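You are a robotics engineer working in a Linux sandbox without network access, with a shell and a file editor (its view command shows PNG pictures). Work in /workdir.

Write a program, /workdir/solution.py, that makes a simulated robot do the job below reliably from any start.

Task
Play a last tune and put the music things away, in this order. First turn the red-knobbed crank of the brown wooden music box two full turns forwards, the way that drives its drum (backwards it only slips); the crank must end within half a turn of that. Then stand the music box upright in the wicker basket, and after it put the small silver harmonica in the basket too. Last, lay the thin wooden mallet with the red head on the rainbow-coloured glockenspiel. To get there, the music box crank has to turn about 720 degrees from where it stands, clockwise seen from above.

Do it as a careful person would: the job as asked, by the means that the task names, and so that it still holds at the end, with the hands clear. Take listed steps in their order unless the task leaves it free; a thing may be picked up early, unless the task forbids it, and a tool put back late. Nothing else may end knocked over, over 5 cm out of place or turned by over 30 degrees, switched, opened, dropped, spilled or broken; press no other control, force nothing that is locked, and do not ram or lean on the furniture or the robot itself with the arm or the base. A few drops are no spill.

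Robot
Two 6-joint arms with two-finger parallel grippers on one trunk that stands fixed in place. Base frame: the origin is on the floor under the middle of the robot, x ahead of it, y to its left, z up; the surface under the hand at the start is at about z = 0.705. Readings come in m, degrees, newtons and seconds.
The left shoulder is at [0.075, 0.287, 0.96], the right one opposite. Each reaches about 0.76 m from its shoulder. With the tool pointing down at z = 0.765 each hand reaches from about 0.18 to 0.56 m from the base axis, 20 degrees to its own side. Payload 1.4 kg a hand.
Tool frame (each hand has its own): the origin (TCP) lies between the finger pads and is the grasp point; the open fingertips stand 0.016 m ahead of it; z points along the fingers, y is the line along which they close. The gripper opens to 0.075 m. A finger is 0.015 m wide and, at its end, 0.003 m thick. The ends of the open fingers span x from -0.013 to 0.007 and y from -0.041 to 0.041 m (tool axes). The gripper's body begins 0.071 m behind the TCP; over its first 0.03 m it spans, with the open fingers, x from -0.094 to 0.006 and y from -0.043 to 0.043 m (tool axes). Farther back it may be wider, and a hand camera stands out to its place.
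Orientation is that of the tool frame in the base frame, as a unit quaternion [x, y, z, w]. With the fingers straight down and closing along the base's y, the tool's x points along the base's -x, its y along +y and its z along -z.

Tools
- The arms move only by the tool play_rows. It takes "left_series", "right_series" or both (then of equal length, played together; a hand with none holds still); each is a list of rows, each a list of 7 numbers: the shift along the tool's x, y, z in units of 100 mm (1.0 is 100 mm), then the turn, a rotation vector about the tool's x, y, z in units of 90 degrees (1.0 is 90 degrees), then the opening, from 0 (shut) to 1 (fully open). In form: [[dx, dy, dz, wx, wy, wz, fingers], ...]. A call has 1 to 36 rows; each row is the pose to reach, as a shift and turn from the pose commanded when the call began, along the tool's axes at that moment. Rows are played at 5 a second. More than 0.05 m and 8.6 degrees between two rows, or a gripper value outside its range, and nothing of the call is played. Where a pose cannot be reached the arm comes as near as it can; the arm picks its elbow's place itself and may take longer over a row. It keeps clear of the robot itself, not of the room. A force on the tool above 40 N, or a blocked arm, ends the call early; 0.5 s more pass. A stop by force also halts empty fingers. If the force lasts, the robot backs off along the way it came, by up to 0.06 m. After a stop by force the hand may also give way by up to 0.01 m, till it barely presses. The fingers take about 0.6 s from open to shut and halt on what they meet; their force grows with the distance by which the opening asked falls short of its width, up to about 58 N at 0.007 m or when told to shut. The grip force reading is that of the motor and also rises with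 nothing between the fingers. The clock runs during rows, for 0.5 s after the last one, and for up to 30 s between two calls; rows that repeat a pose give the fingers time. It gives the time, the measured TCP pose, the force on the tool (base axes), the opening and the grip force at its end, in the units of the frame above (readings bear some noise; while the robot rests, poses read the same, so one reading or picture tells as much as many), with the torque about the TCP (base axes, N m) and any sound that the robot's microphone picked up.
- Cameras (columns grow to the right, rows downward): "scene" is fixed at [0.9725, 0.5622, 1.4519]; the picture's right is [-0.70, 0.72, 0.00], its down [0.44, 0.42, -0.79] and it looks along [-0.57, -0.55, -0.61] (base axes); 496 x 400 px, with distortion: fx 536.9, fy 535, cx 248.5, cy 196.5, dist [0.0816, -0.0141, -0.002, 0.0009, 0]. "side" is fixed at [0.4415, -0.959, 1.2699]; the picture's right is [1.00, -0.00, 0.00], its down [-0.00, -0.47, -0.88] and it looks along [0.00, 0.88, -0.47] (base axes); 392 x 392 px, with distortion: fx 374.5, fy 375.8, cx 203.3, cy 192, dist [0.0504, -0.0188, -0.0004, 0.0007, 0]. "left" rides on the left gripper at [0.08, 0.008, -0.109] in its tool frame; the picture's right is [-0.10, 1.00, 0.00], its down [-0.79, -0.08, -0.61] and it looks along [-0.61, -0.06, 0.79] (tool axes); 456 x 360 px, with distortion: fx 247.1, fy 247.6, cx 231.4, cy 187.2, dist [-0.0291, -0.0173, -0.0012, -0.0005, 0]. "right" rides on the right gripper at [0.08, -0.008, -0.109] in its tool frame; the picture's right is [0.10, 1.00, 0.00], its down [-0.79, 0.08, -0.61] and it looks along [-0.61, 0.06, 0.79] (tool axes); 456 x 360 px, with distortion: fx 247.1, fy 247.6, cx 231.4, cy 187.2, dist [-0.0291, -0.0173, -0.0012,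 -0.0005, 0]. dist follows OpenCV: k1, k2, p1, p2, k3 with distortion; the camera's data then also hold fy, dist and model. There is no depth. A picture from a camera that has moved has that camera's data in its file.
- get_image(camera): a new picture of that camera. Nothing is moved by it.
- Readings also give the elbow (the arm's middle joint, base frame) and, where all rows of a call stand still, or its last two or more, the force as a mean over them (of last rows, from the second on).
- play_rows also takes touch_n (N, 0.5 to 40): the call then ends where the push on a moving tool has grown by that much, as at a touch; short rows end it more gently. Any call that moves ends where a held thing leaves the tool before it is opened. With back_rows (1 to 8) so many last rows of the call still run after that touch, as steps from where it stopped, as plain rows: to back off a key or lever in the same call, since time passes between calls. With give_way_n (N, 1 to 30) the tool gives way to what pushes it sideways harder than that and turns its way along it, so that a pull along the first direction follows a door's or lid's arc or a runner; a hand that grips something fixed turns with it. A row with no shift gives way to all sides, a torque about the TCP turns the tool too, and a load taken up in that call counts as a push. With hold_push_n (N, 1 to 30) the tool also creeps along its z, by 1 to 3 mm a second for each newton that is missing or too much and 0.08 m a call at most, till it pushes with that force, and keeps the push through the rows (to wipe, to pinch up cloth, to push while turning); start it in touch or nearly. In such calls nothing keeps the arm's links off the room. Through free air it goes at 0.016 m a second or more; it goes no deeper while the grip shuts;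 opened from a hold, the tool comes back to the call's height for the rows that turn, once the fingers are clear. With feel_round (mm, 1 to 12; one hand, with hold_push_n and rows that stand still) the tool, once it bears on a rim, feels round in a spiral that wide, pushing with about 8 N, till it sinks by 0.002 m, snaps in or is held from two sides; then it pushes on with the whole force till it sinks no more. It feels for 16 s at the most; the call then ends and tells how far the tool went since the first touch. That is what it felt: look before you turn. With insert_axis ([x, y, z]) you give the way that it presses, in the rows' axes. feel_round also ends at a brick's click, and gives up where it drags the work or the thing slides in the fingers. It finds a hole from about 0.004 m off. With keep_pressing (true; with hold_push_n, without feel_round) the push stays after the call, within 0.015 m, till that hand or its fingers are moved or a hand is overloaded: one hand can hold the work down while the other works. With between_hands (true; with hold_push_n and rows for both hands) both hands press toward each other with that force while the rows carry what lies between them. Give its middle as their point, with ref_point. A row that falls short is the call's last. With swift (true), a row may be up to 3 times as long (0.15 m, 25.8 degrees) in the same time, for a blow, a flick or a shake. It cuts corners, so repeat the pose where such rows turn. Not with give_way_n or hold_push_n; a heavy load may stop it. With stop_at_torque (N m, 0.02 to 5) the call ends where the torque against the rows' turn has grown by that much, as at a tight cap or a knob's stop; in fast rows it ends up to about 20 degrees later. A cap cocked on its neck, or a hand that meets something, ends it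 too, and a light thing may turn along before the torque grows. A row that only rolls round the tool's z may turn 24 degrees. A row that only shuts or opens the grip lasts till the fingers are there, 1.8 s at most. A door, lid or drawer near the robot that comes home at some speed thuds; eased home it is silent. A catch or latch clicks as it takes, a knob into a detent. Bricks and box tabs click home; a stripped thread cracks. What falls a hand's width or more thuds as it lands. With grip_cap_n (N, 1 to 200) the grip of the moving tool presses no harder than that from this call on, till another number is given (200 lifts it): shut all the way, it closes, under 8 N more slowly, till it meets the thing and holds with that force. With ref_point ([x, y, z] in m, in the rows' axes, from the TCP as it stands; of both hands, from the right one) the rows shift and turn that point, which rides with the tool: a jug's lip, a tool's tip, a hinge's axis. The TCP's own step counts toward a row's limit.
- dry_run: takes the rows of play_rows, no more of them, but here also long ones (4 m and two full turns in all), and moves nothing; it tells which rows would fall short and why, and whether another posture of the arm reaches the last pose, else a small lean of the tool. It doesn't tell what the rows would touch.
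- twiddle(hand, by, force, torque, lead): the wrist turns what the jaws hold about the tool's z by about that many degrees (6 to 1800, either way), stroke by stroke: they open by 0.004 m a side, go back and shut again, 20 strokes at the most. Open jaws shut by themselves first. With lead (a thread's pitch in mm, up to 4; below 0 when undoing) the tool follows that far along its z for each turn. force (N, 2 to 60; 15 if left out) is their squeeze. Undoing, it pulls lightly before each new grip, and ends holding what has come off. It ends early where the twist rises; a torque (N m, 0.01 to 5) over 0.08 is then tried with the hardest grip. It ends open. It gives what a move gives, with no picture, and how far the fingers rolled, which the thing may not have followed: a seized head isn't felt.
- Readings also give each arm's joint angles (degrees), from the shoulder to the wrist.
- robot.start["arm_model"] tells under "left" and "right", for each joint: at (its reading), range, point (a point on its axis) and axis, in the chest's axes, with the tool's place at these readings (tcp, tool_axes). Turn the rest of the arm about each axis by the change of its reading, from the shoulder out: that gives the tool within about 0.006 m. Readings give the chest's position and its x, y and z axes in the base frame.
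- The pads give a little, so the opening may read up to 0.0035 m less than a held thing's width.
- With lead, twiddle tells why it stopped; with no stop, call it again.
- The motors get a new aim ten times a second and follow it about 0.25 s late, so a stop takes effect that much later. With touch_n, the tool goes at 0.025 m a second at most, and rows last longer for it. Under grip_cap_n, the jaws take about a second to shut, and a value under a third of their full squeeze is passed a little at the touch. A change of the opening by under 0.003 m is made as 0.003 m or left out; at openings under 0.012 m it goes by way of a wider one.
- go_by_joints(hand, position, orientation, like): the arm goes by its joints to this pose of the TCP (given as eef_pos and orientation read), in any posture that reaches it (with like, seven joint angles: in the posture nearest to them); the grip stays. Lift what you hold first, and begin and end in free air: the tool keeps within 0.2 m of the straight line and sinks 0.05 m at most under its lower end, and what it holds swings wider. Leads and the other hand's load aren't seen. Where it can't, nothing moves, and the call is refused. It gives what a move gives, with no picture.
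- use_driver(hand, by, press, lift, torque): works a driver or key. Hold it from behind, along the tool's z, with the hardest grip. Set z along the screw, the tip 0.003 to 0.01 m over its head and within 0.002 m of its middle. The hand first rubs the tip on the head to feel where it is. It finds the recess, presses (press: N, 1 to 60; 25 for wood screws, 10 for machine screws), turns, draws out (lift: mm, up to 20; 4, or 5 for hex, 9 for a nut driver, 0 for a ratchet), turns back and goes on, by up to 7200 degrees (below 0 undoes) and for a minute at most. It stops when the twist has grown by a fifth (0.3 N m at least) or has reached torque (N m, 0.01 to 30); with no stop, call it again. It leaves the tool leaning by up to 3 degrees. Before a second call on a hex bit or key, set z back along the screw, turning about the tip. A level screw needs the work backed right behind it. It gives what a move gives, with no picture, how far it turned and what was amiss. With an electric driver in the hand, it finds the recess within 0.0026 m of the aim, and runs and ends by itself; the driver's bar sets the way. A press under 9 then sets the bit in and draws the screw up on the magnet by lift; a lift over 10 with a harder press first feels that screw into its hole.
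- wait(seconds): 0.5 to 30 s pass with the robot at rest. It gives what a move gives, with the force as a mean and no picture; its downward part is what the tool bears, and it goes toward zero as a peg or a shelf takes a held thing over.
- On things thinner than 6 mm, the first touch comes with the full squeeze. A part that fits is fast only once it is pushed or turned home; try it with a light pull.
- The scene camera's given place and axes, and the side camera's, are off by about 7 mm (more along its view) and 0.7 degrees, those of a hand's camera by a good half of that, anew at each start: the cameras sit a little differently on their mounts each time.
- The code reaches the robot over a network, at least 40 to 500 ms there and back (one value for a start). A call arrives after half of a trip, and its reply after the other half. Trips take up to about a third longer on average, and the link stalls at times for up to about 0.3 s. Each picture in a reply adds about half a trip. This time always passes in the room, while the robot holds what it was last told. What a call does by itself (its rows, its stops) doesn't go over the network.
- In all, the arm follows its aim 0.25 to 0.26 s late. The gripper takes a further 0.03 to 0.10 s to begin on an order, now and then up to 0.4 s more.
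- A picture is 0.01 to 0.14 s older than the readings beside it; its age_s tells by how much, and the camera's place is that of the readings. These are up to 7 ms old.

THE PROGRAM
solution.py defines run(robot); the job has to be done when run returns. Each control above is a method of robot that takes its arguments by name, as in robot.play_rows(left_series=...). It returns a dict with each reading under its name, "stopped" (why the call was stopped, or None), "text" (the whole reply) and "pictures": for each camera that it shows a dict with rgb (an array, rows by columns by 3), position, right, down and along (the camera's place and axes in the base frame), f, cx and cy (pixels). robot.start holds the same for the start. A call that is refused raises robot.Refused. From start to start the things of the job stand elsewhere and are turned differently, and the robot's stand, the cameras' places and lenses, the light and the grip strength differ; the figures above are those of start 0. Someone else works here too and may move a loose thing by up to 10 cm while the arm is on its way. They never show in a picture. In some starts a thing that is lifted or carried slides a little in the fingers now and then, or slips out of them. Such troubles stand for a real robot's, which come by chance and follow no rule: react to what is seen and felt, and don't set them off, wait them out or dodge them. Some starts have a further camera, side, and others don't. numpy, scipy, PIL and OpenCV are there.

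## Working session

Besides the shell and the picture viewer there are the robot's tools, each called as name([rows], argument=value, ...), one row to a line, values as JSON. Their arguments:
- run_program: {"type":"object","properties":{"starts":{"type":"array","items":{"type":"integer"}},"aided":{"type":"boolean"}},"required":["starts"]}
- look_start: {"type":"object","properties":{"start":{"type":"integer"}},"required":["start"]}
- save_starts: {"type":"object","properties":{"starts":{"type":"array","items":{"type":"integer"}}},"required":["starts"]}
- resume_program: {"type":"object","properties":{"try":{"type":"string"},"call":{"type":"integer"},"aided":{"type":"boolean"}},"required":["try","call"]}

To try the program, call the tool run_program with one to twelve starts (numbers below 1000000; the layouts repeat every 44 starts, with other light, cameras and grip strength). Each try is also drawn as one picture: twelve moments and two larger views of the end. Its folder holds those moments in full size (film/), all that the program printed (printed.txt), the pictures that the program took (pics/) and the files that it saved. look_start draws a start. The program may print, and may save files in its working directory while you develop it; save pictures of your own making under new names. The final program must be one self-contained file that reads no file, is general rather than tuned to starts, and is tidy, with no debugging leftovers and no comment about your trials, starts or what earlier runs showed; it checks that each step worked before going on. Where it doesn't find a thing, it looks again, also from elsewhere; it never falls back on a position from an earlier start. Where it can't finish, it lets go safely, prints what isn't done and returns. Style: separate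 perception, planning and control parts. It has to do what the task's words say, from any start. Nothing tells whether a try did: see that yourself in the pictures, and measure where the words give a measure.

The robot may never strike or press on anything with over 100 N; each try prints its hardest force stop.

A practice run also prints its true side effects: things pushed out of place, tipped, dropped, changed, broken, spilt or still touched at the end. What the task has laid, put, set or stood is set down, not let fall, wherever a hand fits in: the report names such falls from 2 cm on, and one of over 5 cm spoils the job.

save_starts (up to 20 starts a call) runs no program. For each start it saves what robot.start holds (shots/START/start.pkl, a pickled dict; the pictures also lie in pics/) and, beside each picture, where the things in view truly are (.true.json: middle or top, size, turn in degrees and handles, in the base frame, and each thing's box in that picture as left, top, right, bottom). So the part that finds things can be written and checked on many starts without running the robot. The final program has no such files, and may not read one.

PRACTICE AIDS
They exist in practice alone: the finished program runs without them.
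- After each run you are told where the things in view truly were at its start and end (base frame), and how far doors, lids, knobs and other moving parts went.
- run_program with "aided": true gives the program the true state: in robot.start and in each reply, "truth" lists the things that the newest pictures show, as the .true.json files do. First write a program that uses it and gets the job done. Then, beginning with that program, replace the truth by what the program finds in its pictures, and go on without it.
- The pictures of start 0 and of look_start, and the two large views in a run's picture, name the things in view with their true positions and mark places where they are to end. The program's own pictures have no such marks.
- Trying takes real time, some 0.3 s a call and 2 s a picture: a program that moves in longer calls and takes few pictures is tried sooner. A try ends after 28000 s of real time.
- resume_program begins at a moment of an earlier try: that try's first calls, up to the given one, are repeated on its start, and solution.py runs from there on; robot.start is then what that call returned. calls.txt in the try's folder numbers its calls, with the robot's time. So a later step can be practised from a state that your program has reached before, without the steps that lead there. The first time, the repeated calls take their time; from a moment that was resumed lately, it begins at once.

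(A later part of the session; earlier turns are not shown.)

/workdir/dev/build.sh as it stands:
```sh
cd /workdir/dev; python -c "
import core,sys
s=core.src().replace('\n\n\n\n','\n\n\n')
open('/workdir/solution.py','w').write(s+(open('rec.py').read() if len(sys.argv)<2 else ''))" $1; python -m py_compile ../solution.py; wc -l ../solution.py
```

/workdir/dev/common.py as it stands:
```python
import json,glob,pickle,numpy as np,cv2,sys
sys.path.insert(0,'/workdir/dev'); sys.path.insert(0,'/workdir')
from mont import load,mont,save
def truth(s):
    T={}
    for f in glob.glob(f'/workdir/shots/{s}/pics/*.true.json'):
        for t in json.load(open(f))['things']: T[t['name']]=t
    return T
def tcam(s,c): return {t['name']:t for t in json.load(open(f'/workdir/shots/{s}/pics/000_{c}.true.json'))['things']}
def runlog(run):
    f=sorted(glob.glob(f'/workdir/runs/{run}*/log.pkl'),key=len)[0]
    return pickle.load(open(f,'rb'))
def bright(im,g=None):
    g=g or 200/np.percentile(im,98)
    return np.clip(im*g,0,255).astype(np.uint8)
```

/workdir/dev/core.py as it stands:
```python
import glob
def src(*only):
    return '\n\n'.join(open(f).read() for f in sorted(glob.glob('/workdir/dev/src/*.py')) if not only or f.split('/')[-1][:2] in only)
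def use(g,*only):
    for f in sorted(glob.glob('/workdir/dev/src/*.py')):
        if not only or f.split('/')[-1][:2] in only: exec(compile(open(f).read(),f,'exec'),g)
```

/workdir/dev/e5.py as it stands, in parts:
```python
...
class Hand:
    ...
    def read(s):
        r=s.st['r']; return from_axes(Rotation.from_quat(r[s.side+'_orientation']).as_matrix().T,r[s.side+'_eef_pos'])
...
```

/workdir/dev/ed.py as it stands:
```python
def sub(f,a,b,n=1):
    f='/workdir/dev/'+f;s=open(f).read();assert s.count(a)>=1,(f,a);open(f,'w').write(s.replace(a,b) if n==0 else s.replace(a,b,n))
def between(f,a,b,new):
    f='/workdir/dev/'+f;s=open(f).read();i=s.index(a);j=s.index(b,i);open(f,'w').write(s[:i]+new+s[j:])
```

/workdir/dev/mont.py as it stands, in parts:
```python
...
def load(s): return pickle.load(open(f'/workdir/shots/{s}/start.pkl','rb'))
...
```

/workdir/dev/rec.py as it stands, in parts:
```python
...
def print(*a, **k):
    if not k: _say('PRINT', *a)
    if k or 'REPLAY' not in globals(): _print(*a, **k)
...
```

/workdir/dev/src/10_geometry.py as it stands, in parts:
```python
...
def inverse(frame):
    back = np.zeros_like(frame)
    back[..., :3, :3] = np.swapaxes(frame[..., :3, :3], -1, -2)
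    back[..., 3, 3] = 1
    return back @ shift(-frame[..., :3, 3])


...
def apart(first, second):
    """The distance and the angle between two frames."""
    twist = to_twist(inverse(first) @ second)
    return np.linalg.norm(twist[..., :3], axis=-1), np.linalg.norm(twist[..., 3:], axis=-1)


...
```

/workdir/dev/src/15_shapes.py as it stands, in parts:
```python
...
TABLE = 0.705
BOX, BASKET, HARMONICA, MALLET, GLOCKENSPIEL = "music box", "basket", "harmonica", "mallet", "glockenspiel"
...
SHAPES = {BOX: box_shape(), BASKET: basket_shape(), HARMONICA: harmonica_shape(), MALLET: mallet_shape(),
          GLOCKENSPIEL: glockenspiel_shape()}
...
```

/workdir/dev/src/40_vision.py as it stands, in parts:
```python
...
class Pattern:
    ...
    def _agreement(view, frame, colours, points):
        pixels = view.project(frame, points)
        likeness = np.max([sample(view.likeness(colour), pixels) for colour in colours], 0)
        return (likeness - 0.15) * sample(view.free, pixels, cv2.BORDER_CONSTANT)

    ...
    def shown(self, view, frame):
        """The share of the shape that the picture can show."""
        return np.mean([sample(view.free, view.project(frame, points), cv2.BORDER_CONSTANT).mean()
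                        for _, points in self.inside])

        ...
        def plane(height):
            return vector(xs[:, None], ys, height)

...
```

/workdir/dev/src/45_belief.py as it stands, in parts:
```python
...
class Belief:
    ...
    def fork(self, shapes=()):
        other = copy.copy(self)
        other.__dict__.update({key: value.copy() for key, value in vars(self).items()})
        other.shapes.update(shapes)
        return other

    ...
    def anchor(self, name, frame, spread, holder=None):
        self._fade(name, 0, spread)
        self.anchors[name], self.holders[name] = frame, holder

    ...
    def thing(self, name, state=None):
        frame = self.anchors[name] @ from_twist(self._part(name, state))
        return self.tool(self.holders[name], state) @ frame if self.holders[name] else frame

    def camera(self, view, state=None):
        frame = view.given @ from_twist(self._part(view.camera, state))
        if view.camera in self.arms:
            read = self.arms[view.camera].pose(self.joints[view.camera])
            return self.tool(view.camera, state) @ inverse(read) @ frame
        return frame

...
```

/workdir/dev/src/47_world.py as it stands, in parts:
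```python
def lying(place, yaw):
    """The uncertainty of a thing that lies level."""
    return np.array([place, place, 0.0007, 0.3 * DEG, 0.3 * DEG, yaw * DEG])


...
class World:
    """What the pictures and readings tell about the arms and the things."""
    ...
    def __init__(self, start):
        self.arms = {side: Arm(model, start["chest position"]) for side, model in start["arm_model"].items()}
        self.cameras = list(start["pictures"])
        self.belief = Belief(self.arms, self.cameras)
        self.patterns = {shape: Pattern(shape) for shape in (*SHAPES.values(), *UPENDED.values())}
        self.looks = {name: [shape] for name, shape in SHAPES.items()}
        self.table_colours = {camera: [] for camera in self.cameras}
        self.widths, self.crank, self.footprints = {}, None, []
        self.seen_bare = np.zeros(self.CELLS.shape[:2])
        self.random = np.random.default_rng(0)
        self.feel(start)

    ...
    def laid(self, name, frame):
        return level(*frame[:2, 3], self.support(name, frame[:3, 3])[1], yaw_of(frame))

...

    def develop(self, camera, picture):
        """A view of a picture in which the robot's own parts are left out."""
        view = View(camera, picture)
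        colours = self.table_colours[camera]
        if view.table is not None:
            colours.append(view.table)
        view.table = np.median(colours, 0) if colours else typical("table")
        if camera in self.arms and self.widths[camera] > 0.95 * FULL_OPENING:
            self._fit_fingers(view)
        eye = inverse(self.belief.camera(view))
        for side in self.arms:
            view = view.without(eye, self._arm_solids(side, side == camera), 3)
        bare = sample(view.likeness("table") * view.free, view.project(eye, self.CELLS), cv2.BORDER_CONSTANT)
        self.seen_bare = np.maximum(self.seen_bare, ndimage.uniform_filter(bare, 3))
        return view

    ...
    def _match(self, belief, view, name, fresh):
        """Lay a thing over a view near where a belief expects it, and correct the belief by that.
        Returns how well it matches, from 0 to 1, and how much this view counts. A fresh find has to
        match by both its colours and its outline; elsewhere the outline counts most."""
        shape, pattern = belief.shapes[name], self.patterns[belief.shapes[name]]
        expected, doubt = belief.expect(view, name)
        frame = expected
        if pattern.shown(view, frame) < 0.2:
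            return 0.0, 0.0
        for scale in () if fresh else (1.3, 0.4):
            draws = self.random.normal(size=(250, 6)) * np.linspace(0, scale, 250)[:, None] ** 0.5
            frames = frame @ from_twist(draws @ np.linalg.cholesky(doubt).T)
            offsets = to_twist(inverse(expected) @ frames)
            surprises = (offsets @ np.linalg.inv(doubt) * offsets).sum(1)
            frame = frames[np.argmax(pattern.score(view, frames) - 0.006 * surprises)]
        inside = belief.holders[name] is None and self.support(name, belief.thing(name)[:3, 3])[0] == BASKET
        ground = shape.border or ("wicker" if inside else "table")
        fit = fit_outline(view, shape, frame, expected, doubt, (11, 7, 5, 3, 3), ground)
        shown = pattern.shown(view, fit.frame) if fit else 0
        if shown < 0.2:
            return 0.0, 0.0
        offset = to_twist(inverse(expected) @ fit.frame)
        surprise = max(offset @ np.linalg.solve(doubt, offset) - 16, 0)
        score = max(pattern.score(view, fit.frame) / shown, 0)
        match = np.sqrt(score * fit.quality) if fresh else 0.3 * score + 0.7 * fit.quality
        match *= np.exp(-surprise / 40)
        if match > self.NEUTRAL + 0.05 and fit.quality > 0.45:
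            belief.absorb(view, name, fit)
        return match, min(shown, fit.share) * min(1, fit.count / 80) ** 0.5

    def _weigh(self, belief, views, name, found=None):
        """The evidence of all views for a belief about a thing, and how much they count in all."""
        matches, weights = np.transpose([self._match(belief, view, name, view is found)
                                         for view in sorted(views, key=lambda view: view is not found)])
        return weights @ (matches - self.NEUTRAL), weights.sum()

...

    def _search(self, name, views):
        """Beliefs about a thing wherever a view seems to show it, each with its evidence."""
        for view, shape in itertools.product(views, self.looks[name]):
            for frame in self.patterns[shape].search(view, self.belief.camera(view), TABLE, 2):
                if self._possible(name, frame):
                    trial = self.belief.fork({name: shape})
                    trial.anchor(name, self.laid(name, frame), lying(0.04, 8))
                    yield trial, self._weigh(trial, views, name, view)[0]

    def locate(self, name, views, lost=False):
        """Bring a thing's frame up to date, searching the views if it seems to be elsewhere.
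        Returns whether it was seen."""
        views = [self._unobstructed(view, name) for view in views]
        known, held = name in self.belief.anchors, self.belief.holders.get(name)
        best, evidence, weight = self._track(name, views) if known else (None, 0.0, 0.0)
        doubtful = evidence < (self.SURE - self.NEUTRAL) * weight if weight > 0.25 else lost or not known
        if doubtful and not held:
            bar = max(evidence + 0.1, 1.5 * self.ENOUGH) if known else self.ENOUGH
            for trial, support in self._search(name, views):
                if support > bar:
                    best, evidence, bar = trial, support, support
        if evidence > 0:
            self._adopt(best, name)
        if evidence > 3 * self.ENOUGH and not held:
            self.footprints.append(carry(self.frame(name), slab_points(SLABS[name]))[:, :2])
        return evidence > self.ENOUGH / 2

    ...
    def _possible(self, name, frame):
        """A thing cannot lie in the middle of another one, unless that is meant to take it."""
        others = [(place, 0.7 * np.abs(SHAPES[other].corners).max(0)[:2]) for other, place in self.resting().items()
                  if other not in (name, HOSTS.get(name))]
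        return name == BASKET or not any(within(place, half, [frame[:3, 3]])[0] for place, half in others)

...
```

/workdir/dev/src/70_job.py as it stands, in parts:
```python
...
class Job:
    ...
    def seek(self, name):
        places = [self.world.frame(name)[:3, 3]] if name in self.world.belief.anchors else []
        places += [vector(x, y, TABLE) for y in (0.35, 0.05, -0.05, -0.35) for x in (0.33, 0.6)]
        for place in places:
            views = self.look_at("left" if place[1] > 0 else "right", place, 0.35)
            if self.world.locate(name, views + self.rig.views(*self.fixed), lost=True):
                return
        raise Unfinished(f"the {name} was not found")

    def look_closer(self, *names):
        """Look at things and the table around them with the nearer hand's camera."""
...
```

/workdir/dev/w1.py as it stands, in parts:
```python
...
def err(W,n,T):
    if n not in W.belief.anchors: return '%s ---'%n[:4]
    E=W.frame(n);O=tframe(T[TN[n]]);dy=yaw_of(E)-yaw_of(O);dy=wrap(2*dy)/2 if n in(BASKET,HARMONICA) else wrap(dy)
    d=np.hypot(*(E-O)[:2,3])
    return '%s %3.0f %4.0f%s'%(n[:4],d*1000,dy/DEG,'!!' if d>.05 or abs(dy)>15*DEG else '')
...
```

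```bash
cd /workdir; grep -n "malle" runs/021_start1017/trace.txt | head -40 | cut -c1-170; cat dev/vw.py; cat dev/replay.py
```

```text
5:  0 locate malle ok (0.337 -0.296 0.705 52) sc! 0.29/0.9 ri 0.00/0.0 le 0.00/0.0 si 0.00/0.0 +28  
9:  4 locate malle ok (0.336 -0.298 0.705 52) sc 0.49/0.6 si 0.45/0.8 le 0.78/0.6 ri 0.88/1.0 +32  
66: 43 locate malle ok (0.331 -0.297 0.705 52) sc 0.50/0.6 si 0.00/0.0 ri 0.00/0.0 +18  
86: 59 locate malle UNSEEN (0.331 -0.298 0.705 52) sc 0.00/0.0 si 0.00/0.0 le 0.00/0.0  
97: 70 locate malle UNSEEN (0.332 -0.298 0.705 53) sc 0.00/0.0 si 0.00/0.0 le 0.00/0.0  
102: 73 locate malle UNSEEN (0.331 -0.298 0.705 53) sc 0.00/0.0 si 0.00/0.0 le 0.00/0.0  
121: 89 locate malle ok (0.332 -0.300 0.704 53) sc 0.00/0.0 si 0.00/0.0 le 0.57/0.6 +18  
132:100 locate malle ok (0.331 -0.300 0.704 53) sc 0.00/0.0 si 0.00/0.0 le 0.61/0.6 +18  
137:103 locate malle ok (0.340 0.524 0.705 31) sc 0.00/0.0 si 0.00/0.0 le 0.57/0.6 +18  
142:108 transfer mallet left g[0] cost 2.5 (0.310 0.023 0.705 -91) 
145:111 locate malle UNSEEN (0.340 0.525 0.705 31) le 0.04/0.8 +2  
146:113 locate malle UNSEEN (0.340 0.525 0.705 31) le 0.04/0.7 sc 1.00/0.2 si 0.00/0.0 +18  
148:117 locate malle UNSEEN (0.340 0.525 0.705 31) le 0.05/1.0 sc 0.73/0.6 si 0.00/0.0 +18  
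150:121 locate malle UNSEEN (0.340 0.525 0.705 31) le 0.02/1.0 sc 0.53/0.8 si 0.00/0.0 +18  
152:125 locate malle ok (0.322 0.514 0.705 31) le 0.00/0.0 sc 0.61/0.8 si 0.00/0.0 +18  
153:125 PRINT Trying again: the mallet did not show.
157:128 locate malle ok (0.322 0.514 0.705 31) sc 0.61/0.8 si 0.00/0.0 le 0.00/0.0 +18  
159:128 transfer mallet left g[0] cost 2.5 (0.320 0.111 0.705 -76) 
161:130 locate malle UNSEEN (0.322 0.514 0.705 31) le 0.02/0.7 +2  
162:132 locate malle UNSEEN (0.322 0.514 0.705 31) le 0.02/0.7 sc 0.54/0.6 si 0.00/0.0 +18  
164:136 locate malle UNSEEN (0.322 0.514 0.705 31) le 0.06/1.0 sc 0.58/0.8 si 0.00/0.0 +18  
166:140 locate malle UNSEEN (0.322 0.514 0.705 31) le 0.06/1.0 sc 0.56/0.8 si 0.00/0.0 +18  
168:144 locate malle ok (0.322 0.514 0.705 31) le 0.00/0.0 sc 0.58/0.8 si 0.00/0.0 +18  
169:144 PRINT Trying again: the mallet did not show.
173:147 locate malle ok (0.321 0.514 0.705 31) sc 0.60/0.8 si 0.00/0.0 le 0.00/0.0 +18  
175:147 transfer mallet left g[0] cost 2.5 (0.320 0.111 0.705 -76) 
177:149 locate malle UNSEEN (0.321 0.514 0.705 31) le 0.03/0.7 +2  
178:151 locate malle UNSEEN (0.321 0.514 0.705 31) le 0.02/0.7 sc 0.53/0.5 si 0.00/0.0 +18  
180:155 locate malle UNSEEN (0.321 0.514 0.705 31) le 0.03/1.0 sc 0.59/0.8 si 0.00/0.0 +18  
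182:159 locate malle UNSEEN (0.321 0.514 0.705 31) le 0.06/1.0 sc 0.57/0.8 si 0.00/0.0 +18  
184:163 locate malle ok (0.321 0.514 0.705 31) le 0.00/0.0 sc 0.57/0.8 si 0.00/0.0 +18  
185:163 PRINT Trying again: the mallet did not show.
189:166 locate malle ok (0.340 0.525 0.705 31) sc 0.56/0.8 si 0.00/0.0 le 0.00/0.0 +18  
191:166 transfer mallet left g[0] cost 2.5 (0.357 -0.063 0.705 66) 
193:168 locate malle UNSEEN (0.340 0.525 0.705 31) le 0.02/0.7 +2  
194:170 locate malle UNSEEN (0.340 0.525 0.705 31) le 0.01/0.7 sc 0.98/0.2 si 0.00/0.0 +18  
196:174 locate malle UNSEEN (0.340 0.525 0.705 31) le 0.03/1.0 sc 0.91/0.4 si 0.00/0.0 +18  
198:178 locate malle UNSEEN (0.340 0.525 0.705 31) le 0.02/1.0 sc 0.92/0.4 si 0.00/0.0 +18  
200:182 locate malle ok (0.340 0.525 0.705 31) le 0.00/0.0 sc 0.93/0.4 si 0.00/0.0  
201:182 PRINT Trying again: the mallet did not show.
# python vw.py RUN NAME call[:cam] ... : overlays before (green) / after (red) a locate with the current code
from replay import *
g={};core.use(g);globals().update({k:v for k,v in g.items() if k[:2]!='__' and k!='run'})
import functools
@functools.cache
def S(run): return pickle.load(open(f'/workdir/dev/snaps/{run}.pkl','rb'))
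@functools.cache
def LOG(run): return Rb(run,0)
def case(run,s):
    L=LOG(run);W=World.__new__(World)
    if not hasattr(case,'pat'): case.pat=World(L.start).patterns
    P=g['Pattern'];g['Pattern']=lambda sh:None;W=World(L.start);g['Pattern']=P;W.patterns=case.pat
    d=copy.deepcopy(s['state']);vars(W.belief).update(d['B']);vars(W).update(d['W']);W.seen_bare=W.seen_bare.astype(float);B=W.belief.fork()
    vs=[W.develop(c,(L.all[i-1][2] if i else L.start)['pictures'][c]) for c,i in s['views']];W.belief=B
    return W,vs
if __name__=='__main__':
    run,name=sys.argv[1:3];name=[n for n in SHAPES if n.startswith(name)][0];ims=[]
    for a in sys.argv[3:]:
        s=[s for s in S(run) if s['call']==int(a.split(':')[0]) and s['name']==name][0];W,vs=case(run,s)
        v=[v for v in vs if ':' not in a or v.camera==a.split(':')[1]][0];B=W.belief.fork();M=[];m0=W._match
        def m(b,vv,n,r): o=m0(b,vv,n,r);M.append('%s %.2f/%.1f'%(vv.camera,*o));return o
        W._match=m;ok=W.locate(name,vs);print(a,ok,M[:len(vs)],W.frame(name)[:3,3].round(3))
        im=overlay(g,W,v,[name],B,1.);im2=overlay(g,W,v,[name],None,1.);im[(im2==(0,255,0)).all(-1)]=(255,0,0);cv2.putText(im,a,(5,18),0,.6,(255,255,255));ims.append(im)
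    import os;os.system('rm -f /workdir/v/a.png');save('a',mont(ims,3,456,360))
# replay a logged run through the run's own code (old=True) or the current code; python replay.py RUN upto
import sys,pickle,core,numpy as np
from common import *
class Done(BaseException): pass
class Rb:
    class Refused(Exception): pass
    def __init__(s,run,upto):
        s.start,s.all=pickle.load(open(f'/workdir/runs/{run}/log.pkl','rb'));s.i=0;s.upto=upto;s.n=0
    def play_rows(s,**a):
        while s.i<len(s.all) and s.all[s.i][0]!='play_rows': s.i+=1
        if s.i>=min(s.upto,len(s.all)): raise Done
        s.i+=1;s.n=s.i;return s.all[s.i-1][2]
    def get_image(s,camera):
        j=s.i;c=[]
        while j<len(s.all) and s.all[j][0]!='play_rows':
            if s.all[j][1]['camera']==camera: c.append(j)
            j+=1
        if not c: raise KeyError(camera)
        j=next((j for j in c if j>=s.n),c[-1]);s.n=j+1
        if j>=s.upto: raise Done
        return s.all[j][2]
def replay(run,upto,old=False,setup=None,quiet=True):
    g={'REPLAY':1,'__name__':'__main__'}
    src=open(f'/workdir/runs/{run}/solution.py').read().split('# ---- development only')[0] if old else core.src()
    exec(src+open('/workdir/dev/rec.py').read(),g)
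    rb=Rb(run,upto);R=g['_R']=g['_Rec'](rb)
    g['_say']=(lambda *a:None) if quiet else (lambda *a:print('%3d'%rb.n,*a))
    v0=g['Rig'].views
    def views(s,*cs):
        o=[]
        for c in cs:
            try: o+=v0(s,c)
            except KeyError: pass
        return o
    g['Rig'].views=views
    J=g['Job'](R)
    if setup: setup(g,J,rb)
    try: J.do()
    except Done: pass
    return g,J
def overlay(g,W,v,names,belief=None,k=1.5):
    import cv2
    B=belief or W.belief;im=cv2.resize(np.clip(v.rgb*(150/max(v.rgb.mean()*1.6,1)),0,255).astype(np.uint8),None,fx=k,fy=k,interpolation=cv2.INTER_CUBIC);eye=g['inverse'](B.camera(v))
    for n in names:
        if n in B.anchors:
            for _,c in g['SHAPES'][n].parts:
                if (g['carry'](eye@B.thing(n),c)[:,2]>.01).all(): cv2.polylines(im,[((v.hull(eye@B.thing(n),c)[1]+.5)*k-.5).round().astype(np.int32)],True,(0,255,0),1)
    return im
def snap(g,W):
    B=W.belief;return dict(B={k:v for k,v in vars(B).items() if k not in('arms','shapes')},W={k:v for k,v in vars(W).items() if k in('table_colours','widths','crank','footprints','seen_bare')})
def restore(g,run,d):
    import copy
    W=g['World'](Rb(run,0).start);d=copy.deepcopy(d);vars(W.belief).update(d['B']);vars(W).update(d['W']);return W
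if __name__=='__main__':
    # save the world as it was before each picture-based locate of the run: snaps/RUN.pkl  {call: (state, name, [call numbers of views])}
    import copy,os
    for run in sys.argv[1:]:
        S=[]
        def setup(g,J,rb):
            W=J.world;lo=W.locate;de=W.develop
            def d(c,p): v=de(c,p);v.call=rb.n;return v
            def l(n,vs,**k):
                S.append(dict(call=rb.n,name=n,views=[(v.camera,getattr(v,'call',0)) for v in vs],state=copy.deepcopy(snap(g,W)),truth=copy.deepcopy(g['_R'].truth)));S[-1]['state']['W']['seen_bare']=W.seen_bare.astype(np.float16);return lo(n,vs,**k)
            W.locate=l;W.develop=d
        replay(run,10**6,True,setup);os.makedirs('snaps',exist_ok=True);pickle.dump(S,open(f'snaps/{run}.pkl','wb'));print(run,len(S),S[-1]['call'])
```

```bash
cd /workdir; cat dev/src/40_vision.py; sed -n 1,110p dev/src/15_shapes.py
```

```text
# ======================================================================================
# Perception: colours, outlines and search in one picture
# ======================================================================================

def typical(colour):
    """The features of a colour: red and blue against green, brightness and roughness."""
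    hue, saturation, brightness, roughness = COLOURS[colour][0]
    return np.array([saturation * np.cos(hue * DEG), saturation * np.sin(hue * DEG), brightness, roughness])


class View:
    """An undistorted picture, with each pixel's colour ratios, brightness and roughness."""

    def __init__(self, camera, picture):
        self.camera = camera
        self.focus = np.array([picture["f"], picture.get("fy", picture["f"])])
        self.centre = np.array([picture["cx"], picture["cy"]])
        self.given = from_axes([picture["right"], picture["down"], picture["along"]], picture["position"])
        lens = np.vstack([np.c_[np.diag(self.focus), self.centre], Z])
        height, width = picture["rgb"].shape[:2]
        columns, rows = cv2.initUndistortRectifyMap(lens, np.array(picture.get("dist", np.zeros(5))), None, lens,
                                                    (width, height), cv2.CV_32FC1)
        self.rgb = cv2.remap(picture["rgb"].astype(np.float32), columns, rows, cv2.INTER_CUBIC,
                             borderMode=cv2.BORDER_REPLICATE).clip(0, 255)
        self.free = ((columns > 1) & (rows > 1) & (columns < width - 2) & (rows < height - 2)).astype(np.float32)
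        smooth = cv2.GaussianBlur(self.rgb, (0, 0), 0.7)
        red, green, blue = cv2.split(np.log(smooth + 5))
        grey = np.log(smooth.mean(2) + 10)
        rough = cv2.magnitude(cv2.Sobel(grey, cv2.CV_32F, 1, 0), cv2.Sobel(grey, cv2.CV_32F, 0, 1)) / 8
        for operation, size in ((cv2.MORPH_CLOSE, 7), (cv2.MORPH_OPEN, 11)):
            rough = cv2.morphologyEx(rough, operation, cv2.getStructuringElement(cv2.MORPH_ELLIPSE, (size, size)))
        self.features = cv2.merge([red - green, blue - green, 0.3 * green, 0.3 * np.log(rough + 0.02)])
        self.table = self._table_features()
        self.maps = {}

    def _table_features(self):
        """The typical features of the smooth part of the work area, or None if little of it is in view."""
        pixels = np.stack(grid(np.arange(2, self.free.shape[1], 5), np.arange(2, self.free.shape[0], 5)), -1)
        rays = np.c_[(pixels - self.centre) / self.focus, np.ones(len(pixels))] @ self.given[:3, :3].T
        eye = self.given[:3, 3]
        x, y, _ = (eye + rays * (TABLE - eye[2]) / np.minimum(rays[:, 2:], -1e-3)).T
        found = sample(self.features, pixels)[(x > 0.28) & (x < 0.8) & (np.abs(y) < 0.55)]
        found = found[found[:, 1] < -0.2]
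        return np.median(found[found[:, 3] <= np.median(found[:, 3])], 0) if len(found) > 200 else None

    def likeness(self, colour):
        """How well each pixel matches a colour, from 0 to 1."""
        if colour not in self.maps:
            self.maps[colour] = self._stands_out(colour) if colour == "stick" else self._within(colour)
        return self.maps[colour]

    def _within(self, colour):
        red, blue, brightness, roughness = cv2.split((self.features - self.table + typical("table")).astype(np.float32))
        middle, half = COLOURS[colour]
        hue = np.degrees(wrap(np.arctan2(blue, red) - middle[0] * DEG))
        misses = (hue, np.hypot(red, blue) - middle[1], brightness - middle[2], roughness - middle[3])
        return np.min([np.clip(0.5 + (width - np.abs(miss)) / edge, 0, 1) if width < 180 else np.ones_like(miss)
                       for miss, width, edge in zip(misses, half, (5, 0.1, 0.1, 0.1))], 0)

    def _stands_out(self, colour):
        """For a colour close to the table's: how far each pixel leans its way from those around it."""
        lean = cv2.convertScaleAbs(np.clip((self.features - self.table) @ unit(typical(colour) - typical("table"))
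                                           * 400 + 128, 0, 255))
        return np.clip((lean.astype(np.float32) - cv2.medianBlur(lean, 31)) / 24, 0, 1)

    def project(self, frame, points):
        """Pixels of points in a frame that is given in the camera's axes; far outside if behind the camera."""
        seen = carry(frame, points)
        return seen[..., :2] / np.maximum(seen[..., 2:], 0.005) * self.focus + self.centre

    def hull(self, frame, corners):
        """The corners on the outline of a convex solid, in order, and their pixels."""
        pixels = self.project(frame, corners)
        order = cv2.convexHull(pixels.astype(np.float32), returnPoints=False)[:, 0]
        return corners[order], pixels[order]

    def without(self, frame, solids, margin):
        """This view with the given convex solids, and a margin of pixels around them, left out."""
        cover = np.zeros_like(self.free)
        for corners in solids:
            ahead = corners[carry(frame, corners)[:, 2] > 0.02]
            if len(ahead) > 2:
                cv2.fillConvexPoly(cover, np.round(self.hull(frame, ahead)[1]).astype(np.int32), 1)
        rest = copy.copy(self)
        rest.free = self.free * (1 - cv2.dilate(cover, np.ones((2 * margin + 1,) * 2)))
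        return rest


def sample(image, pixels, border=cv2.BORDER_REPLICATE):
    flat = np.atleast_3d(pixels.T).T.astype(np.float32)
    values = cv2.remap(image, flat[..., 0], flat[..., 1], cv2.INTER_LINEAR, borderMode=border)
    return values.reshape(pixels.shape[:-1] + image.shape[2:])


def outline(view, parts, frame, ground):
    """Points on the visible edges of a model, their outward normals in the picture and the change of
    features to expect across them. Later parts cover earlier ones."""
    hulls = [view.hull(frame, corners) for _, corners in parts]
    sides = [np.roll(pixels, -1, 0) - pixels for _, pixels in hulls]
    normals = [unit(side[:, ::-1] * [1, -1]) for side in sides]
    points, across, owner = [], [], []
    for i, (corners, _) in enumerate(hulls):
        lengths = np.linalg.norm(sides[i], axis=1).clip(1e-6, 900)
        ends = np.cumsum(lengths)
        along = np.arange(1.5, ends[-1], 3)
        side = np.searchsorted(ends, along)
        back = ((ends[side] - along) / lengths[side])[:, None]
        points.append(corners[side] * back + np.roll(corners, -1, 0)[side] * (1 - back))
        across.append(normals[i][side])
        owner.append(np.full(len(side), i + 1))
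    points, across, owner = np.vstack(points), np.vstack(across), np.concatenate(owner)
    if not len(points):
        return points, across, np.zeros((0, 4)), 0.0
    pixels = view.project(frame, points)

    def part_at(places):
        found = np.zeros(len(places), int)
        for i, ((_, corners), normal) in enumerate(zip(hulls, normals)):
            found[(places @ normal.T <= (corners * normal).sum(1)).all(1)] = i + 1
        return found

    colours = np.array([typical(colour) for colour in [ground] + [colour for colour, _ in parts]])
    outside = part_at(pixels + 2 * across)
    change = colours[outside] - colours[owner]
    edge = (part_at(pixels - across) <= owner) & (outside < owner) & change.any(1)
    shown = edge & (sample(view.free, pixels, cv2.BORDER_CONSTANT) > 0.99)
    return points[shown], across[shown], unit(change[shown]), shown.sum() / max(edge.sum(), 1)


def seek_edges(view, pixels, across, change, reach):
    """How far along its normal each expected edge lies, and how strong it is."""
    steps = np.arange(-reach - 3, reach + 3.1, 0.5)
    lines = pixels[:, None] + steps[:, None] * across[:, None]
    aside = across[:, None, ::-1] * [1, -1]
    features, rgb = (sum(sample(image, lines + k * aside) for k in (-1, 0, 1)) / 3
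                     for image in (view.features, view.rgb))
    rise = 2 * ndimage.gaussian_filter1d((features * change[:, None]).sum(-1), 2, axis=1, order=1)
    rise *= sample(view.free, lines, cv2.BORDER_CONSTANT)
    rows = np.arange(len(pixels))
    best = (rise * np.exp(-0.5 * (steps / (reach + 1)) ** 2))[:, 6:-6].argmax(1) + 6
    step = rgb[rows, best + 5] - rgb[rows, best - 5]
    sharp = ndimage.gaussian_filter1d((rgb * step[:, None]).sum(-1), 1.5, axis=1, order=1)
    near = best[:, None] + np.arange(-4, 5)
    weights = sharp[rows[:, None], near]
    weights = np.clip(weights - 0.5 * weights.max(1, keepdims=True), 1e-9, None)
    return (weights * steps[near]).sum(1) / weights.sum(1), rise[rows, best]


@dataclass
class Fit:
    """A model laid over a picture."""
    frame: np.ndarray
    information: np.ndarray
    pull: np.ndarray
    quality: float
    share: float
    count: int


def fit_outline(view, shape, frame, expected, doubt, reaches, ground="table"):
    """Move a model from a first frame until its edges lie on the picture's, seeking them within so many
    pixels. It is held to an expected frame with the given covariance."""
    prior = np.linalg.inv(doubt)
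    for reach in reaches:
        points, across, change, share = outline(view, shape.parts, frame, ground)
        if len(points) < 12:
            return None
        pixels = view.project(frame, points)
        offset, strength = seek_edges(view, pixels, across, change, reach)
        wanted = (pixels * across).sum(1) + offset
        for _ in range(4):
            seen = carry(frame, points)
            miss = wanted - (view.project(frame, points) * across).sum(1)
            slope = across * view.focus / seen[:, 2:]
            slope = np.c_[slope, -(slope * seen[:, :2]).sum(1) / seen[:, 2]] @ frame[:3, :3]
            slope = np.c_[slope, np.cross(points, slope)]
            spread = max(reach / 4, shape.blur)
            weight = np.clip(strength / shape.contrast / 1.6, 0, 1) ** 2 / (1 + (miss / spread) ** 2) ** 2
            weight *= min(1, 60 / len(points)) / spread ** 2
            information, pull = slope.T @ (slope * weight[:, None]), slope.T @ (weight * miss)
            step = np.linalg.solve(information + prior, pull - prior @ to_twist(inverse(expected) @ frame))
            frame = frame @ from_twist(step)
    matched = (np.abs(miss) < 1.2 * shape.blur) & (strength > shape.contrast)
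    facing = np.round(np.arctan2(across[:, 1], across[:, 0]) / (np.pi / 4)).astype(int) % 8
    quality = np.average(matched, weights=np.bincount(facing)[facing] ** -0.5)
    return Fit(frame, information, pull - information @ step, quality, share, len(points))


def probes(shape):
    """Sample points of a shape seen from above: (colour, points on top) for each visible part,
    and points on a ring around it at the height of its nearest part."""
    step, half = 0.001, 250
    tops = np.array([corners[:, 2].max() for _, corners in shape.parts])
    labels = np.zeros((2 * half, 2 * half), np.uint8)
    for i in np.argsort(tops, kind="stable"):
        pixels = np.round(shape.parts[i][1][:, 1::-1] / step + half).astype(np.int32)
        cv2.fillConvexPoly(labels, cv2.convexHull(pixels), int(i) + 1)

    def spread(mask, count):
        cells = np.argwhere(mask)
        chosen, distance = [], np.linalg.norm(cells - cells.mean(0), axis=1)
        for _ in range(count):
            chosen.append(cells[distance.argmax()])
            distance = np.minimum(distance, np.linalg.norm(cells - chosen[-1], axis=1))
        return np.array(chosen)

    inside = []
    for i, (colour, _) in enumerate(shape.parts):
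        depth = ndimage.distance_transform_edt(labels == i + 1) * step
        if depth.max() > 0.002:
            count = int(np.clip(np.sqrt((depth > 0).sum()) / 3, 6, 30))
            cells = spread(depth >= min(shape.cell, 0.6 * depth.max()), count)
            inside.append((colour, np.c_[(cells - half) * step, np.full(len(cells), tops[i] - 0.003)]))
    gap, nearest = ndimage.distance_transform_edt(labels == 0, return_indices=True)
    cells = spread(np.abs(gap * step - 1.6 * shape.cell) < step, 32)
    return inside, np.c_[(cells - half) * step, tops[labels[tuple(nearest[:, cells[:, 0], cells[:, 1]])] - 1] - 0.003]


class Pattern:
    """Scores how well a picture's colours agree with a shape: its own on top, and others around it."""
    AREA = ((0.14, 1.0), (-0.72, 0.72))

    def __init__(self, shape):
        self.cell = shape.cell
        self.inside, self.ring = probes(shape)
        self.colours = sorted({colour for colour, _ in self.inside})

    @staticmethod
    def _agreement(view, frame, colours, points):
        pixels = view.project(frame, points)
        likeness = np.max([sample(view.likeness(colour), pixels) for colour in colours], 0)
        return (likeness - 0.15) * sample(view.free, pixels, cv2.BORDER_CONSTANT)

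    def _covered(self, view, frame, points):
        """A place counts as covered by the thing only if it looks so both at its top and at its foot."""
        return np.minimum(*(self._agreement(view, frame, self.colours, points * [1, 1, k]) for k in (1, 0.1)))

    def score(self, view, frame):
        on_top = [self._agreement(view, frame, [colour], points).mean(-1) for colour, points in self.inside]
        return np.mean(on_top, 0) - self._covered(view, frame, self.ring).mean(-1)

    def shown(self, view, frame):
        """The share of the shape that the picture can show."""
        return np.mean([sample(view.free, view.project(frame, points), cv2.BORDER_CONSTANT).mean()
                        for _, points in self.inside])

    def search(self, view, camera, floor, count):
        """The best scoring level frames on a floor at the given height."""
        radius = np.linalg.norm(self.ring[:, :2], axis=1).max()
        pad = int(radius / self.cell) + 2
        xs, ys = (np.arange(low - pad * self.cell, high + pad * self.cell, self.cell) for low, high in self.AREA)
        frame = inverse(camera) @ shift(floor * Z)

        def plane(height):
            return vector(xs[:, None], ys, height)

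        layers = [(self._agreement(view, frame, [colour], plane(points[0, 2])) / len(points) / len(self.inside), points)
                  for colour, points in self.inside]
        layers += [(self._covered(view, frame, plane(height)) / -len(self.ring), self.ring[self.ring[:, 2] == height])
                   for height in np.unique(self.ring[:, 2])]
        yaws = np.linspace(0, 2 * np.pi, int(4 * radius / self.cell), endpoint=False)
        rows, columns = len(xs) - 2 * pad, len(ys) - 2 * pad
        scores = np.zeros((len(yaws), rows, columns), np.float32)
        for total, spin in zip(scores, turn(Z, yaws)):
            for layer, points in layers:
                for i, j in np.round(carry(spin, points)[:, :2] / self.cell).astype(int) + pad:
                    total += layer[i:i + rows, j:j + columns]
        found, near = [], int(0.4 * radius / self.cell)
        while len(found) < count and scores.max() > 0.15:
            k, i, j = np.unravel_index(scores.argmax(), scores.shape)
            found.append(level(xs[i + pad], ys[j + pad], floor, yaws[k]))
            alike = np.abs(wrap(yaws - yaws[k])) < 30 * DEG
            scores[alike, max(i - near, 0):i + near + 1, max(j - near, 0):j + near + 1] = 0
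        return found
# ======================================================================================
# What the things and the hand look like. A thing's frame lies under its middle.
# ======================================================================================

TABLE = 0.705
BOX, BASKET, HARMONICA, MALLET, GLOCKENSPIEL = "music box", "basket", "harmonica", "mallet", "glockenspiel"
HOSTS = {BOX: BASKET, HARMONICA: BASKET, MALLET: GLOCKENSPIEL}
BOTH = np.array([-1.0, 1.0])

BASKET_FLOOR, BASKET_HEIGHT = 0.008, 0.13
BASKET_INSIDE, BASKET_OUTSIDE = np.array([0.151, 0.096]), np.array([0.18, 0.125])
BAR_TOP = 0.0225
CRANK_AXLE, CRANK_LENGTH, KNOB_RADIUS = np.array([0.029, 0.011, 0.111]), 0.032, 0.0077
FULL_OPENING = 0.075

# Each colour's middle and half range: hue (degrees), saturation, brightness and roughness,
# the last two against the table top.
COLOURS = {
    "table": ((-74, 0.40, 0.00, 0.0), (8, 0.22, 0.30, 0.2)),
    "wicker": ((-63, 0.52, -0.15, 0.5), (7, 0.25, 0.30, 0.28)),
    "wood": ((-43, 0.55, -0.27, 0.0), (12, 0.30, 0.20, 1.0)),
    "steel": ((0, 0.00, -0.02, 0.0), (180, 0.18, 0.27, 1.0)),
    "brass": ((-73, 1.00, -0.10, 0.0), (9, 0.44, 0.30, 1.0)),
    "comb": ((-55, 0.28, -0.30, 0.0), (25, 0.30, 0.16, 1.0)),
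    "pearwood": ((-42, 0.45, -0.30, 0.0), (20, 0.36, 0.19, 1.0)),
    "hand": ((0, 0.00, -0.35, 0.0), (180, 0.18, 0.20, 1.0)),
    "stick": ((-55, 0.33, 0.03, 0.0), (10, 0.10, 0.15, 1.0)),
    "red": ((-13, 1.00, -0.22, 0.0), (14, 0.48, 0.25, 1.0)),
    "orange": ((-54, 1.00, -0.05, 0.0), (10, 0.45, 0.15, 1.0)),
    "yellow": ((-80, 1.00, 0.04, 0.0), (7, 0.45, 0.15, 1.0)),
    "green": ((-131, 0.80, 0.00, 0.0), (18, 0.55, 0.17, 1.0)),
    "blue": ((138, 0.60, -0.08, 0.0), (22, 0.42, 0.17, 1.0)),
    "purple": ((61, 0.60, -0.14, 0.0), (20, 0.42, 0.20, 1.0)),
}


@dataclass(eq=False)
class Shape:
    """Convex parts as (colour, corners), the upper ones last, how finely they can be seen, and the colour
    that borders them if it is not that of the ground."""
    parts: list
    cell: float = 0.004
    contrast: float = 0.03
    blur: float = 1.0
    border: str = None

    @property
    def corners(self):
        return np.vstack([corners for _, corners in self.parts])


def knob_place(crank):
    return CRANK_AXLE + CRANK_LENGTH * vector(np.cos(crank), np.sin(crank), 0)


def box_shape():
    drum = lathe([(-0.036, 0.009), (0.02, 0.009)])[:, ::-1] + [0, 0.011, 0.064]
    return Shape([("wood", block(0.07 * BOTH, 0.045 * BOTH, (0, 0.048))),
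                  ("steel", block((-0.0365, 0.0395), 0.028 * BOTH, (0.05, 0.054))),
                  ("brass", drum),
                  ("brass", block((0.02, 0.0375), (-0.003, 0.025), (0.054, 0.078)))], cell=0.005)


def basket_shape():
    def rounded(half_x, half_y, radius, z):
        centres = block((half_x - radius) * BOTH, (half_y - radius) * BOTH, [0])
        return (centres[:, None] + lathe([(z, radius)], 16)).reshape(-1, 3)

    corners = np.vstack([rounded(0.162, 0.107, 0.027, 0.003), rounded(*BASKET_OUTSIDE, 0.037, 0.121),
                         rounded(0.173, 0.118, 0.03, BASKET_HEIGHT)])
    return Shape([("wicker", corners)], cell=0.008, blur=2.0)


def harmonica_shape():
    return Shape([("comb", block(0.0485 * BOTH, 0.012 * BOTH, (0.002, 0.015))),
                  ("steel", block(0.0485 * BOTH, 0.0122 * BOTH, (0.017, 0.019)))], blur=1.4)


def upended_harmonica_shape():
    """On its edge it shows its dark comb, between covers that mirror the ground."""
    return Shape([("pearwood", block(0.0505 * BOTH, 0.0058 * BOTH, (0.0265, 0.0275)))], blur=1.4, border="steel")


def mallet_shape():
    head = np.array([0.088, 0, 0.012])
    stick = carry(turn(Y, -2.4 * DEG), lathe([(-0.188, 0.0033), (-0.011, 0.0035)], 12)[:, ::-1])
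    over = np.linspace(0, np.pi, 11)
    ball = 0.0114 * lathe(zip(np.cos(over), np.sin(over)))
    return Shape([("stick", stick + head), ("red", ball + head)], contrast=0.01)


def glockenspiel_shape():
    colours = ("red", "orange", "yellow", "green", "blue", "purple")
    return Shape([(colour, block(0.035 * (i - 2.5) + 0.0138 * BOTH, (0.062 - 0.004 * i) * BOTH, (0.02, BAR_TOP)))
                  for i, colour in enumerate(colours)], cell=0.006)


def finger_shape(width):
    """Both fingers in the tool frame. Each cut is (z, back x, front x, set-back of the inner face, thickness)."""
    cuts = [(0.0165, -0.0065, 0.0056, 0, 0.003), (-0.008, -0.029, 0.005, 0.001, 0.0074),
            (-0.047, -0.065, 0.005, 0.0046, 0.0236), (-0.06, -0.075, 0.005, 0.0046, 0.0238)]
    corners = np.array([[(back, inner, z), (front, 0, z), (front, thick, z)] for z, back, front, inner, thick in cuts])
    corners[..., 1] += width / 2
    return Shape([("hand", piece.reshape(-1, 3) * [1, side, 1]) for side in BOTH
                  for piece in (corners[:2], corners[1:])])


SHAPES = {BOX: box_shape(), BASKET: basket_shape(), HARMONICA: harmonica_shape(), MALLET: mallet_shape(),
          GLOCKENSPIEL: glockenspiel_shape()}
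UPENDED = {HARMONICA: upended_harmonica_shape()}
```

```bash
cd /workdir/dev; timeout 550 python replay.py 021_start1017 && python vw.py 021_start1017 mallet 0:scene 100:left 103:scene 103:left 111:left 117:left
```

```text
021_start1017 208 372
0:scene True ['scene 0.29/0.9', 'right 0.00/0.0', 'left 0.00/0.0', 'side 0.00/0.0'] [ 0.337 -0.296  0.705]
100:left True ['scene 0.00/0.0', 'side 0.00/0.0', 'left 0.61/0.6'] [ 0.331 -0.3    0.704]
103:scene True ['scene 0.00/0.0', 'side 0.00/0.0', 'left 0.57/0.6'] [0.34  0.524 0.705]
103:left True ['scene 0.00/0.0', 'side 0.00/0.0', 'left 0.57/0.6'] [0.34  0.524 0.705]
111:left False ['left 0.03/0.8'] [0.34  0.525 0.705]
117:left False ['left 0.07/1.0', 'scene 0.94/0.4', 'side 0.00/0.0'] [0.34  0.525 0.705]
```

View /workdir/v/a.png

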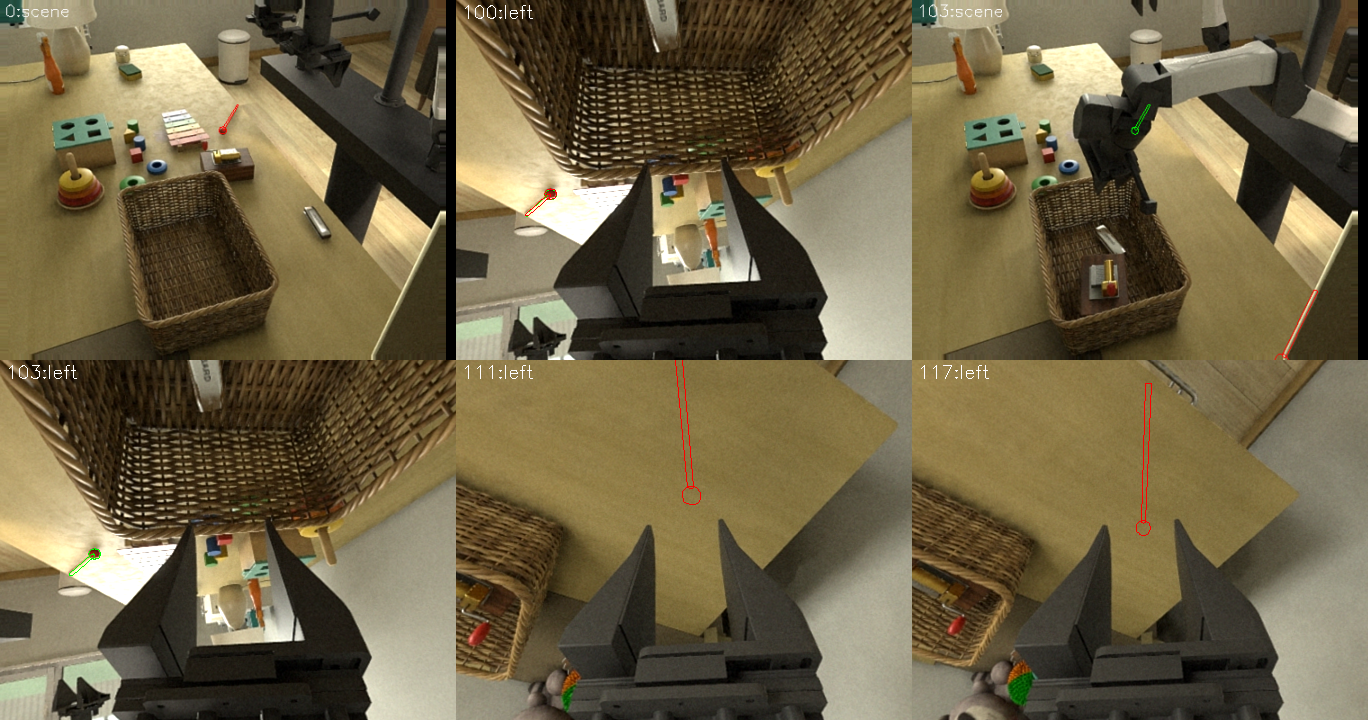

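```bash
cd /workdir/dev; cp -r src src_bak7; cat w1.py; cat > e7.py <<'EOF'
from ed import *
f='src/15_shapes.py'
sub(f,'''how finely they can be seen, and the colour
    that borders them if it is not that of the ground."""''','''how finely they can be seen, the colour
    that borders them if it is not that of the ground, and a colour without which they are something else."""''')
sub(f,"    border: str = None\n","    border: str = None\n    mark: str = None\n")
sub(f,'ball + head)], contrast=0.01)','ball + head)], contrast=0.01, mark="red")')
f='src/40_vision.py'
sub(f,"        self.cell = shape.cell\n","        self.cell, self.mark = shape.cell, shape.mark\n")
sub(f,'''        layers = [(self._agreement(view, frame, [colour], plane(points[0, 2])) / len(points) / len(self.inside), points)
                  for colour, points in self.inside]
''','''        layers = [(self._agreement(view, frame, [colour], plane(points[0, 2])) / len(points) / len(self.inside), points)
                  for colour, points in self.inside]
''')
sub(f,'''    def search(self, view, camera''','''    def marked(self, view, frame):
        return all(self._agreement(view, frame, [colour], points).mean() > 0.05
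                   for colour, points in self.inside if colour == self.mark)

    def search(self, view, camera''')
sub(f,'''0:j + near + 1] = 0
        return found''' if 0 else '''j + near + 1] = 0
        return found''','''j + near + 1] = 0
        return [place for place in found if self.marked(view, inverse(camera) @ place)]''')
f='src/47_world.py'
sub(f,"        self.widths, self.crank, self.footprints = {}, None, []\n","        self.widths, self.crank, self.footprints = {}, None, []\n        self.seen_well, self.ruled_out = set(), {name: [] for name in SHAPES}\n")
sub(f,'''    def develop(self, camera''','''    def rule_out(self, name):
        """Note that a close look has not shown a thing in its place, so that no view from afar puts it there again."""
        if name in self.belief.anchors:
            self.ruled_out[name].append(self.frame(name))

    def develop(self, camera''')
sub(f,'''        frame = expected
        if pattern.shown(view, frame) < 0.2:
''','''        frame = expected
        refuted = any(apart(place, belief.thing(name))[0] < 0.04 for place in self.ruled_out[name])
        if pattern.shown(view, frame) < 0.2 or refuted and view.camera not in self.arms:
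''')
between(f,'    def _search(self','    def locate(','''    def _search(self, name, views, radius):
        """Beliefs about a thing wherever a view seems to show it, each with its evidence.
        A radius limits how far from its known place that may be."""
        for view, shape in itertools.product(views, self.looks[name]):
            for frame in self.patterns[shape].search(view, self.belief.camera(view), TABLE, 2):
                if self._possible(name, frame) and not (radius and apart(self.frame(name), frame)[0] > radius):
                    trial = self.belief.fork({name: shape})
                    trial.anchor(name, self.laid(name, frame), lying(0.04, 8))
                    yield trial, self._weigh(trial, views, name, view)[0]

''')
sub(f,"in self._search(name, views):","in self._search(name, views, 0.25 if name in self.seen_well and not lost else None):")
sub(f,"        if evidence > 3 * self.ENOUGH and not held:\n","        if evidence > 3 * self.ENOUGH and not held:\n            self.seen_well.add(name)\n")
f='src/70_job.py'
sub(f,'''lost=True):
                return
        raise Unfinished''','''lost=True):
                return
            if place is places[0]:
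                self.world.rule_out(name)
        raise Unfinished''')
EOF
cat > w2.py <<'EOF'
# start pictures: how many things are found / wrong.  python w2.py half srcdir
import sys,os,glob,pickle,numpy as np
from common import *
import core
g={};exec(''.join(open(f).read()+'\n\n' for f in sorted(glob.glob(sys.argv[2]+'/*.py'))),g)
TN={'music box':'music box','basket':'wicker basket','harmonica':'harmonica','mallet':'glockenspiel mallet','glockenspiel':'toy glockenspiel'}
S=sorted(int(s) for s in os.listdir('/workdir/shots'))[int(sys.argv[1])::2]
for s in S:
    d=load(s);T=truth(s);W=g['World'](d);vs=[W.develop(*i) for i in d['pictures'].items()];o=[]
    for n in ('basket','glockenspiel','music box','harmonica','mallet'):
        ok=W.locate(n,vs)
        if not ok: o.append(n+' unseen')
        elif TN[n] in T and np.linalg.norm(W.frame(n)[:2,3]-np.array(T[TN[n]]['centre'][:2]))>.03: o.append(n+' WRONG')
    if o: print(s,o,flush=True)
EOF
python e7.py; bash build.sh; ls ../shots | wc -l; time bash par.sh w2.py src
```

```text
from common import *
import core,time; core.use(globals(),'00','10','15','17','20','40','45','47')
np.set_printoptions(precision=1,suppress=True,linewidth=200)
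TN={BOX:'music box',BASKET:'wicker basket',HARMONICA:'harmonica',MALLET:'glockenspiel mallet',GLOCKENSPIEL:'toy glockenspiel'}
def tframe(t): return level(*t['centre'][:2],.705,t['yaw']*DEG)
def err(W,n,T):
    if n not in W.belief.anchors: return '%s ---'%n[:4]
    E=W.frame(n);O=tframe(T[TN[n]]);dy=yaw_of(E)-yaw_of(O);dy=wrap(2*dy)/2 if n in(BASKET,HARMONICA) else wrap(dy)
    d=np.hypot(*(E-O)[:2,3])
    return '%s %3.0f %4.0f%s'%(n[:4],d*1000,dy/DEG,'!!' if d>.05 or abs(dy)>15*DEG else '')
if __name__=='__main__':
  for s in range(int(sys.argv[1]),60,2):
    t0=time.time();d=load(s);T=truth(s);W=World(d);V=[W.develop(c,p) for c,p in d['pictures'].items()];o=[]
    for n in (BASKET,GLOCKENSPIEL,BOX,HARMONICA,MALLET): o.append(W.locate(n,V))
    c=BOX in W.belief.anchors and W.read_crank(V,0.)
    print(s,*[err(W,n,T)+('' if k else '?') for n,k in zip((BASKET,GLOCKENSPIEL,BOX,HARMONICA,MALLET),o)],'crank',c and round(W.crank/DEG),'%.0fs'%(time.time()-t0),sep=' | ',flush=True)
2083 ../solution.py
60
15 ['mallet unseen']
23 ['basket WRONG']
27 ['basket WRONG']
31 ['basket WRONG']
38 ['basket WRONG']
39 ['mallet unseen']
47 ['basket WRONG']
real	4m48.667s
user	9m24.565s
sys	0m0.828s
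```

```bash
cd /workdir/dev; python vw.py 021_start1017 mallet 103:scene 125:scene; python - <<'EOF'
import sys;sys.argv=['x','0']
from w1 import *
for s in (23,27,31,38,47):
    d=load(s);T=truth(s);W=World(d);V=[W.develop(c,p) for c,p in d['pictures'].items()];W.locate(BASKET,V);print(s,err(W,BASKET,T),list(d['pictures']))
EOF
```

```text
103:scene True ['scene 0.00/0.0', 'side 0.00/0.0', 'left 0.57/0.6'] [ 0.331 -0.3    0.704]
125:scene True ['left 0.00/0.0', 'scene 0.64/0.7', 'side 0.00/0.0'] [0.328 0.518 0.705]
23 bask  65    2!! ['scene', 'right', 'left', 'side']
27 bask  36    1 ['scene', 'right', 'left', 'side']
31 bask  36    1 ['scene', 'right', 'left', 'side']
38 bask  32   -1 ['scene', 'right', 'left', 'side']
47 bask  31    2 ['scene', 'right', 'left', 'side']
```

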